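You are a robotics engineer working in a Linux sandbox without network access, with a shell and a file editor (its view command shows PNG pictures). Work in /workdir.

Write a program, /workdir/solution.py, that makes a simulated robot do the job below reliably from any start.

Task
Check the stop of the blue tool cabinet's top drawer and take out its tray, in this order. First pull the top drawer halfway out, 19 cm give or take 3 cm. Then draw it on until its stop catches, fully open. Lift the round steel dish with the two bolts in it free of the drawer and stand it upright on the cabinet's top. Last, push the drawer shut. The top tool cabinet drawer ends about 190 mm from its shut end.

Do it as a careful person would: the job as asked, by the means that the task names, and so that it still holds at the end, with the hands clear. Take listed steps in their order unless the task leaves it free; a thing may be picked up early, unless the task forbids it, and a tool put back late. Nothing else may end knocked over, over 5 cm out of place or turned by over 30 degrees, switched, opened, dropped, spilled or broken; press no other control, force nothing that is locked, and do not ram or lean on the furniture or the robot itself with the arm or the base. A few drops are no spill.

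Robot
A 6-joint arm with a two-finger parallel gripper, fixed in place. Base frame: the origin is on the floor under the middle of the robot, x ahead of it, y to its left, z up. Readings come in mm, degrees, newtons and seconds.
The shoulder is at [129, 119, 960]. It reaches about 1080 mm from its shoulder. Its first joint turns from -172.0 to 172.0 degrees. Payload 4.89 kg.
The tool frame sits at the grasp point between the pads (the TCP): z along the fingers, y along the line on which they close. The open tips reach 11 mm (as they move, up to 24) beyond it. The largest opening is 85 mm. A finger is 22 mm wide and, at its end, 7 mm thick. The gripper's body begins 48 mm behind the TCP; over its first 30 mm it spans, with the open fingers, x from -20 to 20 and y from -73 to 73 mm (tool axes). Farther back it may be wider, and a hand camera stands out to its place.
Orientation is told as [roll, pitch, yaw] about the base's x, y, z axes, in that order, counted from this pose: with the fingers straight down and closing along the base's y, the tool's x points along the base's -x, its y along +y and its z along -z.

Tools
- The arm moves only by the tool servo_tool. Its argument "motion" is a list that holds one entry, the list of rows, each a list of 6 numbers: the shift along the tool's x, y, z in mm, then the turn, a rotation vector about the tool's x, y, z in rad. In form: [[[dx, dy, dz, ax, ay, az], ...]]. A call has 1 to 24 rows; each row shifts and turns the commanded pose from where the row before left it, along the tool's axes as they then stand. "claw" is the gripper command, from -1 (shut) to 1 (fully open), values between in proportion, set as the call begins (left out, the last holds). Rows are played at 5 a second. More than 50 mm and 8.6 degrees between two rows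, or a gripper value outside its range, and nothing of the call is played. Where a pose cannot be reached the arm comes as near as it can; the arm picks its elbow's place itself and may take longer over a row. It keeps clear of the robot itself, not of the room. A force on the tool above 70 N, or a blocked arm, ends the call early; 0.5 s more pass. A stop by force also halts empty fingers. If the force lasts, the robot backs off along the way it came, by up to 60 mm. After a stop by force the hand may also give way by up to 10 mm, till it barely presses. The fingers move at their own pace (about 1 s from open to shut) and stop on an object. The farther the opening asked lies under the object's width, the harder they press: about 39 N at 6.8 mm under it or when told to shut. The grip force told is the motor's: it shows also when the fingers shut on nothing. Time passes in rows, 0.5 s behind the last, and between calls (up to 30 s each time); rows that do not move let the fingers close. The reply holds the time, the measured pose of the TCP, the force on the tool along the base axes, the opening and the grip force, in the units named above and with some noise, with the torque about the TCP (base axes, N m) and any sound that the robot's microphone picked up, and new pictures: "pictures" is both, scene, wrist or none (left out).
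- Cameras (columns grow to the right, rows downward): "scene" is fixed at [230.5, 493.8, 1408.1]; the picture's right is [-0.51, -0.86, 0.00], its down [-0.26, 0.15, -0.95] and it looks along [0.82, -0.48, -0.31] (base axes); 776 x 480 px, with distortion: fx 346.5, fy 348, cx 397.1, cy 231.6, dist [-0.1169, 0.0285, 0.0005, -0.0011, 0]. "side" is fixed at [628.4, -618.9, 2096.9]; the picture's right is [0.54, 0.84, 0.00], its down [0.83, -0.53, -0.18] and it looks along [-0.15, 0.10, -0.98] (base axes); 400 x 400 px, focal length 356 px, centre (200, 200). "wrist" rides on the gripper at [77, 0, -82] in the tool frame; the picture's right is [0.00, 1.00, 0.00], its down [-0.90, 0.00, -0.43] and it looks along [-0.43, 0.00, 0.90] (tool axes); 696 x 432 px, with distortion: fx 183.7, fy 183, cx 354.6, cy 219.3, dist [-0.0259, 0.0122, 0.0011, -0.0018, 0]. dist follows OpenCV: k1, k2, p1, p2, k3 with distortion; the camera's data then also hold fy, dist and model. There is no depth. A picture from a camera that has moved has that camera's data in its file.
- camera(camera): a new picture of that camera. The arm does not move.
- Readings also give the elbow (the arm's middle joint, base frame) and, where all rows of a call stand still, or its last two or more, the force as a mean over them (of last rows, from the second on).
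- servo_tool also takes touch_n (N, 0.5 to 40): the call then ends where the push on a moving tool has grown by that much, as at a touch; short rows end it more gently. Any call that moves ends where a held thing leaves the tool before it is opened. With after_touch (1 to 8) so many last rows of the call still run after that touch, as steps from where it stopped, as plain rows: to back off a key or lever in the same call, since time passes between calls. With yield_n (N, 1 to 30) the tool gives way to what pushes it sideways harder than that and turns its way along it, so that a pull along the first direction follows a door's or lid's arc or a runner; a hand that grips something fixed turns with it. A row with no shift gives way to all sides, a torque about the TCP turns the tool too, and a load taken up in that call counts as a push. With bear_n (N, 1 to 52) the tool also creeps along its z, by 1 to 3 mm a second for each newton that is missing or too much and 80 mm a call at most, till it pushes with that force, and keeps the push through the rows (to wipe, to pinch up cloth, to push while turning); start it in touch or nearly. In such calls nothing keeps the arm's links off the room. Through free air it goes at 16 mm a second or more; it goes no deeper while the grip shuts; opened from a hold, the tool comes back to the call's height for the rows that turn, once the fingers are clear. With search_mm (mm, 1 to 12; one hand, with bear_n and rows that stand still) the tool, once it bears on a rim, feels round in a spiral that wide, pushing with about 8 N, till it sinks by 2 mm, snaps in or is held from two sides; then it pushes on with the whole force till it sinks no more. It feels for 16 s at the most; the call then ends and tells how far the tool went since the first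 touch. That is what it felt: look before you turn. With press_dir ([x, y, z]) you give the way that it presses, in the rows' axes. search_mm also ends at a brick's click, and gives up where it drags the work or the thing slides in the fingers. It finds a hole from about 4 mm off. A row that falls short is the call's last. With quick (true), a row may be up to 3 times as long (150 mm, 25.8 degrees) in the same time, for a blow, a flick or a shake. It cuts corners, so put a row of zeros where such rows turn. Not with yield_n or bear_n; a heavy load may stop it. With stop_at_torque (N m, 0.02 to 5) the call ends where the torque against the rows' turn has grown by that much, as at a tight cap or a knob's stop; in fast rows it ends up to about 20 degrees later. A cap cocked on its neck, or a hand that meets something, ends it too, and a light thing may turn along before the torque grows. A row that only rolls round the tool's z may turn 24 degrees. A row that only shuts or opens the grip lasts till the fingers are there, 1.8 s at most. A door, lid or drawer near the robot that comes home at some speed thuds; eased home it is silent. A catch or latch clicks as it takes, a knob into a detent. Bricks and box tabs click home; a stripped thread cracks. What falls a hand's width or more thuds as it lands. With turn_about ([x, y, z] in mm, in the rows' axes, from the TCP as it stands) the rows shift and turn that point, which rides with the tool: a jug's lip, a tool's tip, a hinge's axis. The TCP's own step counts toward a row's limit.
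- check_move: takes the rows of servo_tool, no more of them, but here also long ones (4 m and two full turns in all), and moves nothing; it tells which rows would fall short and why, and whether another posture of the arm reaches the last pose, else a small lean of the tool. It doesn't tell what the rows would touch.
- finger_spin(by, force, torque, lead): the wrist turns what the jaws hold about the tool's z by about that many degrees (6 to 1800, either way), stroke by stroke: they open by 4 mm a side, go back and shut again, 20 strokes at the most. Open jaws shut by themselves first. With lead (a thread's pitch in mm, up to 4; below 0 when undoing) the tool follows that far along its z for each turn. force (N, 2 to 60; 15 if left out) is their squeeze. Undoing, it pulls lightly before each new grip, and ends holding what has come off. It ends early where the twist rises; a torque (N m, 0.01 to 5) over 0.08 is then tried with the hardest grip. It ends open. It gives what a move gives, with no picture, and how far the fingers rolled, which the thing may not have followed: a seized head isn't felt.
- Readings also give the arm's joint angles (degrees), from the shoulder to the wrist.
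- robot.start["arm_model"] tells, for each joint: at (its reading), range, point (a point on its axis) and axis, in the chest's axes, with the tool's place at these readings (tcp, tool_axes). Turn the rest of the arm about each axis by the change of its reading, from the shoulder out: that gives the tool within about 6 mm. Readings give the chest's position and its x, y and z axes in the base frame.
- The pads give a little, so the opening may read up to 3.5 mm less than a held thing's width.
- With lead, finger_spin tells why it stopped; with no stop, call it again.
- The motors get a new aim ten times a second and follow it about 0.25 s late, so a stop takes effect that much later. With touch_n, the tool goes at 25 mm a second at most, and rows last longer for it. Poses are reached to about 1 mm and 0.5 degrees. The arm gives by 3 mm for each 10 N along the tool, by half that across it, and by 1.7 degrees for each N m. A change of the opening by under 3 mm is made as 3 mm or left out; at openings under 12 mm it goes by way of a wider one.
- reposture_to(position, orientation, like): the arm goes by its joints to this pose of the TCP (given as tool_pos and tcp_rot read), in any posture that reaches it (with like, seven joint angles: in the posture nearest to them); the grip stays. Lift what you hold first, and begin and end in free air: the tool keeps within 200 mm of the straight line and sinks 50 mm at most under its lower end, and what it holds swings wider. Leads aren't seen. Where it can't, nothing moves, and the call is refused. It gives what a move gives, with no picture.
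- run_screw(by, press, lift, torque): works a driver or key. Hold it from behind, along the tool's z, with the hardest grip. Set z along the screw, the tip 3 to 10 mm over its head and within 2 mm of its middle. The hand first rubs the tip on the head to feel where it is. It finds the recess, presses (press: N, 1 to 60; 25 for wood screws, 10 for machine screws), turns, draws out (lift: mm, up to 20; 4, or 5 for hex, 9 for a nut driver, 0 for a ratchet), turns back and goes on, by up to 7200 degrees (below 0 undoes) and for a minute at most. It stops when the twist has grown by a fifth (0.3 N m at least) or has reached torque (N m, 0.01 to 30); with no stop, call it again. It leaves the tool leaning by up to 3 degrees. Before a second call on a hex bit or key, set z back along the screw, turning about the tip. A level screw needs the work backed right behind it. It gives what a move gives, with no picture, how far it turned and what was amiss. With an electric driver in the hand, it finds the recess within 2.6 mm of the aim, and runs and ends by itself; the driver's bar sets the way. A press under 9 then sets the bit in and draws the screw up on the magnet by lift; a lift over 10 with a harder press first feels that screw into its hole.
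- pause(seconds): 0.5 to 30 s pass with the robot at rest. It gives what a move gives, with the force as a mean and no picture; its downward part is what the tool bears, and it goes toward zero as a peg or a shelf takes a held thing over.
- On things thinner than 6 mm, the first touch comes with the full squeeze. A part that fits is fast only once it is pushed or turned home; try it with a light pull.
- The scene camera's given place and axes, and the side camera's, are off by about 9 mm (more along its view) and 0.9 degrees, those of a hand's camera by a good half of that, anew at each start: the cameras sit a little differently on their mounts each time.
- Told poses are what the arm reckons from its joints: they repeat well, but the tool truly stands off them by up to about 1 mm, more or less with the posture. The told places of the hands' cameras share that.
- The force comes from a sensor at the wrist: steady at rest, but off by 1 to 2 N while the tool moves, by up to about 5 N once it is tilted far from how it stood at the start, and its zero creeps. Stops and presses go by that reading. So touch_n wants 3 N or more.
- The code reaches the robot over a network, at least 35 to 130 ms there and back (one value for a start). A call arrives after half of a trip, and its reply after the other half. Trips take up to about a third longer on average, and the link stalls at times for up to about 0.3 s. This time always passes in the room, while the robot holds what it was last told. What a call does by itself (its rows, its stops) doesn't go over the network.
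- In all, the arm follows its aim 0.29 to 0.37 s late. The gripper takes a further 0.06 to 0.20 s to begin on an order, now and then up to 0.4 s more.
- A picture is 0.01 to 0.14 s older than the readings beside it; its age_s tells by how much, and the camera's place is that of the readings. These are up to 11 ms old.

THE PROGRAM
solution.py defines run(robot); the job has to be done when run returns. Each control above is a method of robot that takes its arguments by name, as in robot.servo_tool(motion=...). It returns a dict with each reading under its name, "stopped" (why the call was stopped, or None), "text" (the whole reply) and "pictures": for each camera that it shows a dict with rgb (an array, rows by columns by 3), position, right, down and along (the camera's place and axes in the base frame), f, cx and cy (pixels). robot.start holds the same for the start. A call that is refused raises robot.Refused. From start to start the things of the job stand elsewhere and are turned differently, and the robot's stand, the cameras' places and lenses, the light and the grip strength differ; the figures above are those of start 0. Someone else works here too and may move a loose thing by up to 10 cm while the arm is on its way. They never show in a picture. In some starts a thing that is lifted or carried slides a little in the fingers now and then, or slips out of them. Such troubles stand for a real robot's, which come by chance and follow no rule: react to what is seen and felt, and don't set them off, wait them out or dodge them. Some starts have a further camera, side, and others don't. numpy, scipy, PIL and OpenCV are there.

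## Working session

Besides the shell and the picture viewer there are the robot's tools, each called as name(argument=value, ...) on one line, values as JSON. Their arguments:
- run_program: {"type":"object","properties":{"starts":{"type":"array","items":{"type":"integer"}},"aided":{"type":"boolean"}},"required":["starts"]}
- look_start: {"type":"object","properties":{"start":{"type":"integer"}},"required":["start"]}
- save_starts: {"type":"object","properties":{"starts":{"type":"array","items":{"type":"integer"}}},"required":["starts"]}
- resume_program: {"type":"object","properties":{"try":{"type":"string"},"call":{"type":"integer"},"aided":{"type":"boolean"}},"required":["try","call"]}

Start 0 reads:
clock: 0.0
tool_pos: [545.9, -127.3, 1169.4]
tcp_rot: [0.0, -0.1, 0.0]
ft_force: [0.0, 0.0, 0.0]
wrist_torque: [0.0, 0.0, 0.0]
grip_width: 85.0
finger_force: 0.0
joint angles: [-30.2, -1.0, 0.0, 87.1, 86.2, 90.0, -30.1]
elbow: [57.0, 9.8, 1385.0]
chest position: [0.0, 0.0, 960.1]
chest axes: [[1.0, -0.0002, 0.0], [0.0002, 1.0, 0.0], [0.0, 0.0, 1.0]]
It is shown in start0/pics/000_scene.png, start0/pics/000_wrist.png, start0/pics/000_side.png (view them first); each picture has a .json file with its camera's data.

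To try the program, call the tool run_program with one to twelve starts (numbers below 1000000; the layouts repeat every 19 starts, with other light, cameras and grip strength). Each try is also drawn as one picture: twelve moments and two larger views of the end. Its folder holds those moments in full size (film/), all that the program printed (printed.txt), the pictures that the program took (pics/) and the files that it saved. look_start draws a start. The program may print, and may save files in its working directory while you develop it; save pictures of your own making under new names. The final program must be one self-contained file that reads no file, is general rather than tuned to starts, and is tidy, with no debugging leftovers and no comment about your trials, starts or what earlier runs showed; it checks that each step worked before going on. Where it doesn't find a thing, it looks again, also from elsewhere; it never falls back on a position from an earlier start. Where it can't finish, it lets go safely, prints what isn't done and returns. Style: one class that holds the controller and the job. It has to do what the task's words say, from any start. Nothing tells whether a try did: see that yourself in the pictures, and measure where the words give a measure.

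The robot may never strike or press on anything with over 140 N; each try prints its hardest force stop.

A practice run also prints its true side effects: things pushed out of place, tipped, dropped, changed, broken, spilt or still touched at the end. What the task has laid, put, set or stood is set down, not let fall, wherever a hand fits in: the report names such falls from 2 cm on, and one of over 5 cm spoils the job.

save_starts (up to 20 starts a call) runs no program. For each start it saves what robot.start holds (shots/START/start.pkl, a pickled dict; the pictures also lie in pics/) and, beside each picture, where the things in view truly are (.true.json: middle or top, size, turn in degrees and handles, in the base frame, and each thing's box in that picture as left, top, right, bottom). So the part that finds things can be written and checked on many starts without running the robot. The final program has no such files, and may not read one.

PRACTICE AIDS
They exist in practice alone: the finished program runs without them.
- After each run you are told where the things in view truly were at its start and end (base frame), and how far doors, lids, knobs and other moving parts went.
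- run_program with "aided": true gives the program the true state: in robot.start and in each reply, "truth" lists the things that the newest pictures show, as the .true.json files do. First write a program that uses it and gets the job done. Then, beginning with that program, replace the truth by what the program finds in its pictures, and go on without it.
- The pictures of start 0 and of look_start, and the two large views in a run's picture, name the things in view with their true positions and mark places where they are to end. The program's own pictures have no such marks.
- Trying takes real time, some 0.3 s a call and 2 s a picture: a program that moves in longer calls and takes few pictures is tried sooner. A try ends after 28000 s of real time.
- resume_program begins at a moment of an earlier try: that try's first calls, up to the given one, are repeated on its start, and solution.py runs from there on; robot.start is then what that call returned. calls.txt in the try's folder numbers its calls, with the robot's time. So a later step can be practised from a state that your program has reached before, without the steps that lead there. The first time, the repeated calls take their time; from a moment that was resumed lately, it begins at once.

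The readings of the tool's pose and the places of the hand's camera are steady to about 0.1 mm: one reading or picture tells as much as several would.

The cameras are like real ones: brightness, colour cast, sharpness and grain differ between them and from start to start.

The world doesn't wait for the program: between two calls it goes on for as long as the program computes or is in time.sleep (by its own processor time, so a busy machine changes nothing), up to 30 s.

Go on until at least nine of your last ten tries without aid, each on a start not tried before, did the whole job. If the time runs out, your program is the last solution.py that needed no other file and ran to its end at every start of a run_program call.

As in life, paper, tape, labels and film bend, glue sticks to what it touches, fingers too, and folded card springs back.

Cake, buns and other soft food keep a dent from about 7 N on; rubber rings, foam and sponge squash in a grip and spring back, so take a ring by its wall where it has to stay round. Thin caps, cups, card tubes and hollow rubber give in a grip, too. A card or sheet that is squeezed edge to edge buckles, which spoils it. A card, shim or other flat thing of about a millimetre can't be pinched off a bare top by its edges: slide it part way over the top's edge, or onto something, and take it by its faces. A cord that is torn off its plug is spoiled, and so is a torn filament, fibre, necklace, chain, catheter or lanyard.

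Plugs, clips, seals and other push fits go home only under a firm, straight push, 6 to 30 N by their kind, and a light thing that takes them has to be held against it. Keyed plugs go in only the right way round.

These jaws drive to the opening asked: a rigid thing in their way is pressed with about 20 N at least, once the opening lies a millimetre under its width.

```bash
cd /workdir; ls -laR . | head -50; cat start0/pics/*.json; nproc; free -g; python3 -V; pip list 2>/dev/null
```

```text
.:
total 16
drwxr-xr-x  4 agent agent 4096 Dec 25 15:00 .
drwxr-xr-x 22 root  root  4096 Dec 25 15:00 ..
drwxr-xr-x  2 agent agent 4096 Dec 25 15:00 pics
drwxr-xr-x  3 agent agent 4096 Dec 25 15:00 start0

./pics:
total 8
drwxr-xr-x 2 agent agent 4096 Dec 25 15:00 .
drwxr-xr-x 4 agent agent 4096 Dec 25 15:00 ..

./start0:
total 12
drwxr-xr-x 3 agent agent 4096 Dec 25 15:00 .
drwxr-xr-x 4 agent agent 4096 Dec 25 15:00 ..
drwxr-xr-x 2 agent agent 4096 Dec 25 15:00 pics

./start0/pics:
total 1032
drwxr-xr-x 2 agent agent   4096 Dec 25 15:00 .
drwxr-xr-x 3 agent agent   4096 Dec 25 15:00 ..
-rw-r--r-- 1 agent agent    274 Jan  1  1970 000_scene.json
-rw-r--r-- 1 agent agent 407766 Jan  1  1970 000_scene.png
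-rw-r--r-- 1 agent agent    196 Jan  1  1970 000_side.json
-rw-r--r-- 1 agent agent 212681 Jan  1  1970 000_side.png
-rw-r--r-- 1 agent agent    275 Jan  1  1970 000_wrist.json
-rw-r--r-- 1 agent agent 410378 Jan  1  1970 000_wrist.png
{"position": [230.5, 493.8, 1408.1], "right": [-0.5078, -0.8615, 0.0], "down": [-0.263, 0.155, -0.9523], "along": [0.8204, -0.4836, -0.3052], "f": 346.5, "cx": 397.1, "cy": 231.6, "fy": 348.0, "dist": [-0.1169, 0.0285, 0.0005, -0.0011, 0], "model": "radial", "age_s": 0.122}{"position": [628.4, -618.9, 2096.9], "right": [0.5401, 0.8416, 0.0], "down": [0.8279, -0.5312, -0.1801], "along": [-0.1516, 0.0973, -0.9836], "f": 356.1, "cx": 200.0, "cy": 200.0, "age_s": 0.099}{"position": [468.5, -126.6, 1251.2], "right": [0.0013, 1.0, -0.0001], "down": [0.9021, -0.0011, 0.4316], "along": [0.4316, -0.0007, -0.9021], "f": 183.7, "cx": 354.6, "cy": 219.3, "fy": 183.0, "dist": [-0.0259, 0.0122, 0.0011, -0.0018, 0], "model": "radial", "age_s": 0.101}2
               total        used        free      shared  buff/cache   available
Mem:               3           0           3           0           0           3
Swap:              0           0           0
Python 3.13.15
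```

View /workdir/start0/pics/000_scene.png

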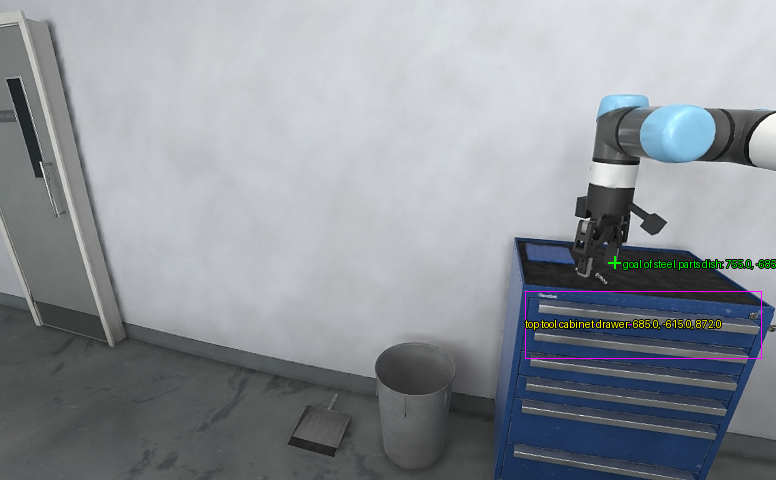

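View /workdir/start0/pics/000_wrist.png

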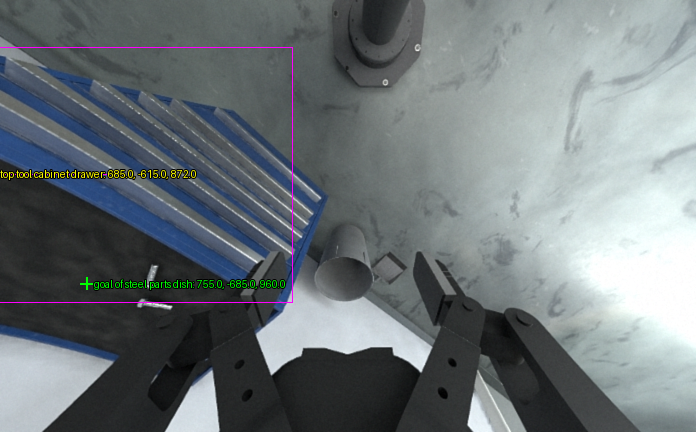

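View /workdir/start0/pics/000_side.png

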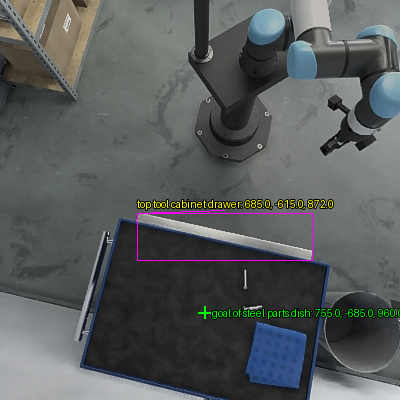

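save_starts(starts=[0,1,2,3,4,5,6,7,8,9,10,11,12,13,14,15,16,17,18])

```text
shots/0: start.pkl, pics/000_scene.true.json, pics/000_wrist.true.json, pics/000_side.true.json
shots/1: start.pkl, pics/000_scene.true.json, pics/000_wrist.true.json, pics/000_side.true.json
shots/2: start.pkl, pics/000_scene.true.json, pics/000_wrist.true.json, pics/000_side.true.json
shots/3: start.pkl, pics/000_scene.true.json, pics/000_wrist.true.json, pics/000_side.true.json
shots/4: start.pkl, pics/000_scene.true.json, pics/000_wrist.true.json, pics/000_side.true.json
shots/5: start.pkl, pics/000_scene.true.json, pics/000_wrist.true.json, pics/000_side.true.json
shots/6: start.pkl, pics/000_scene.true.json, pics/000_wrist.true.json, pics/000_side.true.json
shots/7: start.pkl, pics/000_scene.true.json, pics/000_wrist.true.json, pics/000_side.true.json
shots/8: start.pkl, pics/000_scene.true.json, pics/000_wrist.true.json, pics/000_side.true.json
shots/9: start.pkl, pics/000_scene.true.json, pics/000_wrist.true.json, pics/000_side.true.json
shots/10: start.pkl, pics/000_scene.true.json, pics/000_wrist.true.json, pics/000_side.true.json
shots/11: start.pkl, pics/000_scene.true.json, pics/000_wrist.true.json, pics/000_side.true.json
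shots/12: start.pkl, pics/000_scene.true.json, pics/000_wrist.true.json, pics/000_side.true.json
shots/13: start.pkl, pics/000_scene.true.json, pics/000_wrist.true.json, pics/000_side.true.json
shots/14: start.pkl, pics/000_scene.true.json, pics/000_wrist.true.json, pics/000_side.true.json
shots/15: start.pkl, pics/000_scene.true.json, pics/000_wrist.true.json, pics/000_side.true.json
shots/16: start.pkl, pics/000_scene.true.json, pics/000_wrist.true.json, pics/000_side.true.json
shots/17: start.pkl, pics/000_scene.true.json, pics/000_wrist.true.json, pics/000_side.true.json
shots/18: start.pkl, pics/000_scene.true.json, pics/000_wrist.true.json, pics/000_side.true.json
```

```bash
cd /workdir; ls -R shots | head -30; for f in shots/0/pics/*.true.json; do echo $f; cat $f; echo; done; python3 -c "
import pickle
d=pickle.load(open('shots/0/start.pkl','rb'))
for k,v in d.items():
    if k=='pictures':
        for c,p in v.items(): print(c,{a:(b.shape if a=='rgb' else b) for a,b in p.items()})
    else: print(k,v)
"; python3 -c "import cv2, scipy, numpy; print(cv2.__version__, scipy.__version__, numpy.__version__)"
```

```text
shots:
0
1
10
11
12
13
14
15
16
17
18
2
3
4
5
6
7
8
9

shots/0:
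pics
start.pkl

shots/0/pics:
000_scene.json
000_scene.png
000_scene.true.json
000_side.json
shots/0/pics/000_scene.true.json
{"time_s": 0.0, "things": [{"name": "top tool cabinet drawer", "centre": [685.0, -615.0, 872.0], "handles": [[570.0, -499.0, 912.0]], "moves": "slides", "axis": [-0.71, 0.71, 0.0], "now": 0.0, "shut_open": [0.0, 375.0], "box": [525, 291, 761, 358]}, {"name": "tool cabinet top", "top": [755.0, -685.0, 960.0], "size": [656.0, 436.0], "yaw": -135.0}]}
shots/0/pics/000_side.true.json
{"time_s": 0.0, "things": [{"name": "top tool cabinet drawer", "centre": [685.0, -615.0, 872.0], "handles": [[570.0, -499.0, 912.0]], "moves": "slides", "axis": [-0.71, 0.71, 0.0], "now": 0.0, "shut_open": [0.0, 375.0], "box": [137, 213, 312, 260]}, {"name": "tool cabinet top", "top": [755.0, -685.0, 960.0], "size": [656.0, 436.0], "yaw": -135.0}]}
shots/0/pics/000_wrist.true.json
{"time_s": 0.0, "things": [{"name": "top tool cabinet drawer", "centre": [685.0, -615.0, 872.0], "handles": [[570.0, -499.0, 912.0]], "moves": "slides", "axis": [-0.71, 0.71, 0.0], "now": 0.0, "shut_open": [0.0, 375.0], "box": [-68, 47, 292, 302]}, {"name": "tool cabinet top", "top": [755.0, -685.0, 960.0], "size": [656.0, 436.0], "yaw": -135.0}]}
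stopped None
text clock: 0.0
tool_pos: [545.9, -127.3, 1169.4]
tcp_rot: [0.0, -0.1, 0.0]
ft_force: [0.0, 0.0, 0.0]
wrist_torque: [0.0, 0.0, 0.0]
grip_width: 85.0
finger_force: 0.0
joint angles: [-30.2, -1.0, 0.0, 87.1, 86.2, 90.0, -30.1]
elbow: [57.0, 9.8, 1385.0]
chest position: [0.0, 0.0, 960.1]
chest axes: [[1.0, -0.0002, 0.0], [0.0002, 1.0, 0.0], [0.0, 0.0, 1.0]]
clock 0.0
tool_pos [545.9, -127.3, 1169.4]
tcp_rot [0.0, -0.1, 0.0]
ft_force [0.0, 0.0, 0.0]
wrist_torque [0.0, 0.0, 0.0]
grip_width 85.0
finger_force 0.0
joint angles [-30.2, -1.0, 0.0, 87.1, 86.2, 90.0, -30.1]
elbow [57.0, 9.8, 1385.0]
chest position [0.0, 0.0, 960.1]
chest axes [[1.0, -0.0002, 0.0], [0.0002, 1.0, 0.0], [0.0, 0.0, 1.0]]
scene {'position': array([ 230.5,  493.8, 1408.1]), 'right': array([-0.5078, -0.8615,  0.    ]), 'down': array([-0.263 ,  0.155 , -0.9523]), 'along': array([ 0.8204, -0.4836, -0.3052]), 'f': 346.5, 'cx': 397.1, 'cy': 231.6, 'fy': 348.0, 'dist': array([-0.1169,  0.0285,  0.0005, -0.0011,  0.    ]), 'model': 'radial', 'age_s': 0.122, 'rgb': (480, 776, 3)}
wrist {'position': array([ 468.5, -126.6, 1251.2]), 'right': array([ 1.3e-03,  1.0e+00, -1.0e-04]), 'down': array([ 0.9021, -0.0011,  0.4316]), 'along': array([ 4.316e-01, -7.000e-04, -9.021e-01]), 'f': 183.7, 'cx': 354.6, 'cy': 219.3, 'fy': 183.0, 'dist': array([-0.0259,  0.0122,  0.0011, -0.0018,  0.    ]), 'model': 'radial', 'age_s': 0.101, 'rgb': (432, 696, 3)}
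side {'position': array([ 628.4, -618.9, 2096.9]), 'right': array([0.5401, 0.8416, 0.    ]), 'down': array([ 0.8279, -0.5312, -0.1801]), 'along': array([-0.1516,  0.0973, -0.9836]), 'f': 356.1, 'cx': 200.0, 'cy': 200.0, 'age_s': 0.099, 'rgb': (400, 400, 3)}
arm_model {'at': [-30.15, -0.97, 0.0, 87.11, 86.2, 89.97, -30.14], 'range': [[-170.0, 170.0], [-95.0, 112.0], [0.0, 0.0], [2.0, 164.0], [-66.0, 273.0], [-170.0, 170.0], [-175.0, 175.0]], 'point': [[60.0, 0.0, 0.0], [129.3, 119.3, 0.0], [129.3, 119.3, 0.0], [57.3, 9.7, 424.9], [395.5, -186.8, 451.3], [459.3, -76.9, 451.3], [545.8, -127.2, 351.4]], 'axis': [[0.0, 0.0, 1.0], [0.5023, 0.8647, 0.0], [0.0, 0.0, 0.0], [0.5023, 0.8647, 0.0], [-0.5023, -0.8647, 0.0], [-0.8647, 0.5023, -0.001], [0.0011, -0.0001, -1.0]], 'slides': [False, False, False, False, False, False, False], 'tcp': [546.0, -127.2, 209.4], 'tool_axes': [[-1.0, 0.0003, -0.0011], [0.0003, 1.0, -0.0001], [0.0011, -0.0001, -1.0]]}
4.12.0 1.16.1 2.3.5
```

```bash
cd /workdir; python3 -c "
import pickle, json, numpy as np, cv2
ims=[];ws=[];ss=[]
for i in range(19):
    d=pickle.load(open(f'shots/{i}/start.pkl','rb'))
    th={}
    for c in d['pictures']:
        for t in json.load(open(f'shots/{i}/pics/000_{c}.true.json'))['things']: th[t['name']]=t
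    print(i,d['tool_pos'],d['tcp_rot'],d['joint angles'],d['chest position'],d['arm_model']['point'][1],list(d['pictures']), d['pictures']['scene']['position'],d['pictures']['scene']['along'],d['pictures']['scene']['rgb'].shape,d['pictures']['wrist']['f'],d['pictures']['wrist']['rgb'].shape)
    for t in th.values(): print('    ',{k:v for k,v in t.items() if k not in('box','moves')})
    for L,c,s in((ims,'scene',(485,300)),(ws,'wrist',(485,300)),(ss,'side',(380,380))):
        im=cv2.resize(d['pictures'][c]['rgb'],s,interpolation=cv2.INTER_AREA).copy(); cv2.putText(im,str(i),(5,25),0,0.9,(255,255,0),2); L.append(im)
for L,n,k in((ims,'scene',4),(ws,'wrist',4),(ss,'side',5)):
    L.append(L[0]*0)
    cv2.imwrite(f'pics/m_{n}.png',np.vstack([np.hstack(L[j:j+k]) for j in range(0,20,k)])[:,:,::-1])
"
```

```text
0 [545.9, -127.3, 1169.4] [0.0, -0.1, 0.0] [-30.2, -1.0, 0.0, 87.1, 86.2, 90.0, -30.1] [0.0, 0.0, 960.1] [129.3, 119.3, 0.0] ['scene', 'wrist', 'side'] [ 230.5  493.8 1408.1] [ 0.8204 -0.4836 -0.3052] (480, 776, 3) 183.7 (432, 696, 3)
     {'name': 'top tool cabinet drawer', 'centre': [685.0, -615.0, 872.0], 'handles': [[570.0, -499.0, 912.0]], 'axis': [-0.71, 0.71, 0.0], 'now': 0.0, 'shut_open': [0.0, 375.0]}
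     {'name': 'tool cabinet top', 'top': [755.0, -685.0, 960.0], 'size': [656.0, 436.0], 'yaw': -135.0}
1 [-63.5, 445.6, 1167.1] [0.0, -0.1, 0.0] [88.7, -6.6, 0.0, 92.6, 86.1, 90.1, 88.6] [-0.1, 0.0, 959.9] [-78.0, 3.2, 0.0] ['scene', 'wrist', 'side'] [ 216.4  500.4 1559.7] [-0.2776  0.0289 -0.9603] (480, 776, 3) 183.7 (432, 696, 3)
     {'name': 'top tool cabinet drawer', 'centre': [163.0, 897.0, 872.0], 'handles': [[278.0, 782.0, 912.0]], 'axis': [0.71, -0.71, 0.0], 'now': 0.0, 'shut_open': [0.0, 375.0]}
     {'name': 'tool cabinet top', 'top': [93.0, 967.0, 960.0], 'size': [656.0, 436.0], 'yaw': 45.0}
2 [75.9, 468.7, 1174.7] [0.3, -0.2, -0.1] [71.5, -5.7, 0.0, 90.8, 85.4, 90.1, 71.6] [-0.0, -0.0, 960.0] [-70.9, 43.8, 0.0] ['scene', 'wrist', 'side'] [ 211.7 -490.5 1409.9] [-0.65    0.7427 -0.1609] (480, 776, 3) 183.7 (432, 696, 3)
     {'name': 'top tool cabinet drawer', 'centre': [199.0, 933.0, 872.0], 'handles': [[314.0, 817.0, 912.0]], 'axis': [0.71, -0.71, 0.0], 'now': 0.0, 'shut_open': [0.0, 375.0]}
     {'name': 'tool cabinet top', 'top': [129.0, 1003.0, 960.0], 'size': [656.0, 436.0], 'yaw': 45.0}
     {'name': 'bolt', 'centre': [156.0, 849.0, 969.0], 'size': [58.0, 20.0, 17.0], 'yaw': -34.0, 'tilt': 0, 'foot_top_z': [960.0, 977.0]}
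3 [91.0, 484.0, 1143.0] [0.0, 0.0, 0.0] [70.3, -3.5, 0.0, 93.4, 89.9, 90.0, 70.3] [-0.1, 0.0, 959.8] [-69.9, 46.5, 0.0] ['scene', 'wrist', 'side'] [ 216.  -637.9 1410.7] [-0.3098  0.9455 -0.1003] (480, 776, 3) 183.7 (432, 696, 3)
     {'name': 'top tool cabinet drawer', 'centre': [128.0, 933.0, 872.0], 'handles': [[243.0, 817.0, 912.0]], 'axis': [0.71, -0.71, 0.0], 'now': 0.0, 'shut_open': [0.0, 375.0]}
     {'name': 'tool cabinet top', 'top': [58.0, 1003.0, 960.0], 'size': [656.0, 436.0], 'yaw': 45.0}
     {'name': 'bolt', 'centre': [0.0, 877.0, 969.0], 'size': [58.0, 20.0, 17.0], 'yaw': -115.0, 'tilt': 0, 'foot_top_z': [960.0, 977.0]}
4 [381.0, -363.9, 1131.4] [0.0, 0.0, 0.0] [-64.6, -3.4, 0.0, 95.0, 91.6, 90.0, -64.6] [0.1, -0.2, 960.2] [184.7, 59.1, 0.0] ['scene', 'wrist', 'side'] [ 222.5  638.4 1407.1] [ 0.1956 -0.9034 -0.3815] (480, 776, 3) 183.7 (432, 696, 3)
     {'name': 'top tool cabinet drawer', 'centre': [1004.0, -199.0, 872.0], 'handles': [[888.0, -314.0, 912.0]], 'axis': [-0.71, -0.71, 0.0], 'now': 0.0, 'shut_open': [0.0, 375.0]}
     {'name': 'tool cabinet top', 'top': [1073.0, -129.0, 960.0], 'size': [656.0, 436.0], 'yaw': -45.0}
5 [240.3, -548.7, 1144.1] [0.0, 0.0, 0.0] [-85.3, 9.5, 0.0, 79.6, 89.0, 90.0, -85.3] [-0.1, -0.1, 959.9] [197.5, 11.4, 0.0] ['scene', 'wrist', 'side'] [ 396.2  488.7 1567.4] [-0.2896 -0.8851 -0.3642] (480, 776, 3) 183.7 (432, 696, 3)
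     {'name': 'top tool cabinet drawer', 'centre': [615.0, -685.0, 872.0], 'handles': [[499.0, -570.0, 912.0]], 'axis': [-0.71, 0.71, 0.0], 'now': 0.0, 'shut_open': [0.0, 375.0]}
     {'name': 'tool cabinet top', 'top': [684.0, -755.0, 960.0], 'size': [656.0, 436.0], 'yaw': -135.0}
6 [479.4, -261.7, 1207.3] [0.0, 0.0, 0.0] [-47.7, -1.5, 0.0, 82.0, 80.6, 90.0, -47.7] [-0.1, 0.1, 959.9] [162.0, 92.9, 0.0] ['scene', 'wrist', 'side'] [ 401.6  639.7 1404.6] [ 0.1275 -0.8047 -0.5798] (480, 776, 3) 183.7 (432, 696, 3)
     {'name': 'top tool cabinet drawer', 'centre': [250.0, -919.0, 872.0], 'handles': [[250.0, -756.0, 912.0]], 'axis': [0.0, 1.0, 0.0], 'now': 0.0, 'shut_open': [0.0, 375.0]}
     {'name': 'tool cabinet top', 'top': [250.0, -1018.0, 960.0], 'size': [656.0, 436.0], 'yaw': 180.0}
7 [549.2, 110.5, 1180.7] [0.0, 0.0, 0.0] [-2.7, -0.9, 0.0, 85.4, 84.5, 90.0, -2.7] [0.1, -0.0, 959.9] [66.5, 137.8, 0.0] ['scene', 'wrist', 'side'] [  55.  -488.2 1412.2] [0.389  0.9211 0.0186] (480, 776, 3) 183.7 (432, 696, 3)
     {'name': 'top tool cabinet drawer', 'centre': [850.0, 519.0, 872.0], 'handles': [[850.0, 356.0, 912.0]], 'axis': [0.0, -1.0, 0.0], 'now': 0.0, 'shut_open': [0.0, 375.0]}
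     {'name': 'tool cabinet top', 'top': [850.0, 618.0, 960.0], 'size': [656.0, 436.0], 'yaw': 0.0}
8 [-22.7, 473.8, 1186.6] [0.0, 0.0, 0.0] [83.7, -3.7, 0.0, 87.2, 83.4, 90.0, 83.7] [0.0, -0.1, 960.1] [-77.2, 15.1, 0.0] ['scene', 'wrist', 'side'] [  51.5  652.3 1559.5] [ 0.1148  0.1808 -0.9768] (480, 776, 3) 183.7 (432, 696, 3)
     {'name': 'top tool cabinet drawer', 'centre': [163.0, 897.0, 872.0], 'handles': [[279.0, 782.0, 912.0]], 'axis': [0.71, -0.71, 0.0], 'now': 0.0, 'shut_open': [0.0, 375.0]}
     {'name': 'tool cabinet top', 'top': [93.0, 967.0, 960.0], 'size': [656.0, 436.0], 'yaw': 45.0}
     {'name': 'bolt', 'centre': [35.0, 841.0, 969.0], 'size': [58.0, 20.0, 17.0], 'yaw': -115.0, 'tilt': 0, 'foot_top_z': [960.0, 977.0]}
9 [556.1, 68.6, 1159.1] [0.0, 0.0, 0.0] [-7.6, -1.2, 0.0, 88.9, 87.6, 90.0, -7.6] [0.1, 0.0, 960.0] [78.2, 136.8, 0.0] ['scene', 'wrist', 'side'] [  59.2 -641.1 1412.5] [0.717  0.696  0.0391] (480, 776, 3) 183.7 (432, 696, 3)
     {'name': 'top tool cabinet drawer', 'centre': [850.0, 519.0, 872.0], 'handles': [[850.0, 356.0, 912.0]], 'axis': [0.0, -1.0, 0.0], 'now': 0.0, 'shut_open': [0.0, 375.0]}
     {'name': 'tool cabinet top', 'top': [850.0, 618.0, 960.0], 'size': [656.0, 436.0], 'yaw': 0.0}
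10 [-124.8, 460.0, 1217.5] [0.0, 0.0, 0.0] [96.2, -1.0, 0.0, 80.0, 79.0, 90.0, 96.2] [-0.1, -0.0, 959.8] [-77.2, -14.9, 0.0] ['scene', 'wrist', 'side'] [ 393.1  650.8 1561.2] [-0.5383  0.0644 -0.8403] (480, 776, 3) 183.7 (432, 696, 3)
     {'name': 'top tool cabinet drawer', 'centre': [163.0, 968.0, 872.0], 'handles': [[279.0, 853.0, 912.0]], 'axis': [0.71, -0.71, 0.0], 'now': 0.0, 'shut_open': [0.0, 375.0]}
     {'name': 'tool cabinet top', 'top': [93.0, 1038.0, 960.0], 'size': [656.0, 436.0], 'yaw': 45.0}
11 [-120.1, 458.9, 1180.9] [0.0, 0.0, 0.0] [95.6, -2.1, 0.0, 86.5, 84.4, 90.0, 95.7] [-0.1, 0.1, 960.2] [-77.3, -13.6, 0.0] ['scene', 'wrist', 'side'] [  48.4  650.9 1559.3] [-0.1211  0.0716 -0.9901] (480, 776, 3) 183.7 (432, 696, 3)
     {'name': 'top tool cabinet drawer', 'centre': [128.0, 933.0, 872.0], 'handles': [[243.0, 817.0, 912.0]], 'axis': [0.71, -0.71, 0.0], 'now': 0.0, 'shut_open': [0.0, 375.0]}
     {'name': 'tool cabinet top', 'top': [58.0, 1003.0, 960.0], 'size': [656.0, 436.0], 'yaw': 45.0}
12 [311.1, 466.2, 1166.7] [-0.1, 0.0, 0.2] [47.1, 2.9, 0.0, 83.5, 86.3, 90.1, 46.9] [-0.1, -0.1, 959.9] [-41.0, 94.0, 0.0] ['scene', 'wrist', 'side'] [  42.7 -492.2 1405. ] [-0.5758  0.6102 -0.5441] (480, 776, 3) 183.7 (432, 696, 3)
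     {'name': 'top tool cabinet drawer', 'centre': [128.0, 933.0, 872.0], 'handles': [[243.0, 817.0, 912.0]], 'axis': [0.71, -0.71, 0.0], 'now': 0.0, 'shut_open': [0.0, 375.0]}
     {'name': 'tool cabinet top', 'top': [58.0, 1003.0, 960.0], 'size': [656.0, 436.0], 'yaw': 45.0}
13 [519.2, -211.2, 1157.3] [0.0, 0.0, 0.0] [-40.1, -0.6, 0.0, 88.5, 87.9, 90.0, -40.1] [-0.0, -0.2, 959.9] [148.8, 105.6, 0.0] ['scene', 'wrist', 'side'] [  58.3 -646.4 1403. ] [ 0.6506  0.2788 -0.7064] (480, 776, 3) 183.7 (432, 696, 3)
     {'name': 'top tool cabinet drawer', 'centre': [600.0, -569.0, 872.0], 'handles': [[600.0, -406.0, 912.0]], 'axis': [0.0, 1.0, 0.0], 'now': 0.0, 'shut_open': [0.0, 375.0]}
     {'name': 'tool cabinet top', 'top': [600.0, -668.0, 960.0], 'size': [656.0, 436.0], 'yaw': 180.0}
     {'name': 'bolt', 'centre': [690.0, -540.0, 969.0], 'size': [58.0, 20.0, 17.0], 'yaw': 101.0, 'tilt': 0, 'foot_top_z': [960.0, 977.0]}
14 [428.6, 358.2, 1208.6] [0.0, 0.0, 0.0] [29.1, 1.3, 0.0, 79.0, 80.3, 90.0, 29.1] [0.1, 0.2, 960.0] [-7.1, 120.6, 0.0] ['scene', 'wrist', 'side'] [  59.1  500.1 1403. ] [ 0.7075  0.0123 -0.7066] (480, 776, 3) 183.7 (432, 696, 3)
     {'name': 'top tool cabinet drawer', 'centre': [234.0, 968.0, 872.0], 'handles': [[349.0, 853.0, 912.0]], 'axis': [0.71, -0.71, 0.0], 'now': 0.0, 'shut_open': [0.0, 375.0]}
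     {'name': 'tool cabinet top', 'top': [164.0, 1038.0, 960.0], 'size': [656.0, 436.0], 'yaw': 45.0}
15 [237.7, 374.9, 1181.3] [0.0, 0.1, 0.1] [45.8, -13.0, 0.0, 95.8, 82.7, 90.0, 45.7] [-0.1, -0.0, 960.1] [-38.9, 96.3, 0.0] ['scene', 'wrist', 'side'] [ 223.7 -490.6 1404.1] [ 0.2923  0.734  -0.613 ] (480, 776, 3) 183.7 (432, 696, 3)
     {'name': 'top tool cabinet drawer', 'centre': [92.0, 968.0, 872.0], 'handles': [[208.0, 853.0, 912.0]], 'axis': [0.71, -0.71, 0.0], 'now': 0.0, 'shut_open': [0.0, 375.0]}
     {'name': 'tool cabinet top', 'top': [23.0, 1038.0, 960.0], 'size': [656.0, 436.0], 'yaw': 45.0}
16 [512.8, 78.4, 1173.5] [0.0, -0.1, 0.0] [-7.1, -7.0, 0.0, 92.0, 85.1, 90.0, -7.1] [-0.0, -0.0, 959.9] [77.1, 136.9, 0.0] ['scene', 'wrist', 'side'] [  55.3  639.8 1406.3] [ 0.4099 -0.7962 -0.445 ] (480, 776, 3) 183.7 (432, 696, 3)
     {'name': 'top tool cabinet drawer', 'centre': [800.0, 619.0, 872.0], 'handles': [[800.0, 456.0, 912.0]], 'axis': [0.0, -1.0, 0.0], 'now': 0.0, 'shut_open': [0.0, 375.0]}
     {'name': 'tool cabinet top', 'top': [800.0, 718.0, 960.0], 'size': [656.0, 436.0], 'yaw': 0.0}
17 [454.1, 298.0, 1160.3] [0.0, -0.1, 0.0] [21.3, -2.2, 0.0, 89.7, 87.6, 90.0, 21.3] [0.1, 0.1, 959.9] [9.8, 128.5, 0.0] ['scene', 'wrist', 'side'] [ 224.1 -638.6 1407.9] [ 0.3247  0.8907 -0.3183] (480, 776, 3) 183.7 (432, 696, 3)
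     {'name': 'top tool cabinet drawer', 'centre': [198.0, 1004.0, 872.0], 'handles': [[314.0, 888.0, 912.0]], 'axis': [0.71, -0.71, 0.0], 'now': 0.0, 'shut_open': [0.0, 375.0]}
     {'name': 'tool cabinet top', 'top': [128.0, 1073.0, 960.0], 'size': [656.0, 436.0], 'yaw': 45.0}
18 [590.8, -63.4, 1119.5] [0.0, 0.0, 0.0] [-21.3, 3.5, 0.0, 89.8, 93.3, 90.0, -21.3] [-0.2, 0.1, 960.1] [110.2, 128.5, 0.0] ['scene', 'wrist', 'side'] [ 230.1  501.5 1564.3] [ 0.7921  0.1152 -0.5994] (480, 776, 3) 183.7 (432, 696, 3)
     {'name': 'top tool cabinet drawer', 'centre': [750.0, 619.0, 872.0], 'handles': [[750.0, 456.0, 912.0]], 'axis': [0.0, -1.0, 0.0], 'now': 0.0, 'shut_open': [0.0, 375.0]}
     {'name': 'tool cabinet top', 'top': [750.0, 718.0, 960.0], 'size': [656.0, 436.0], 'yaw': 0.0}
```

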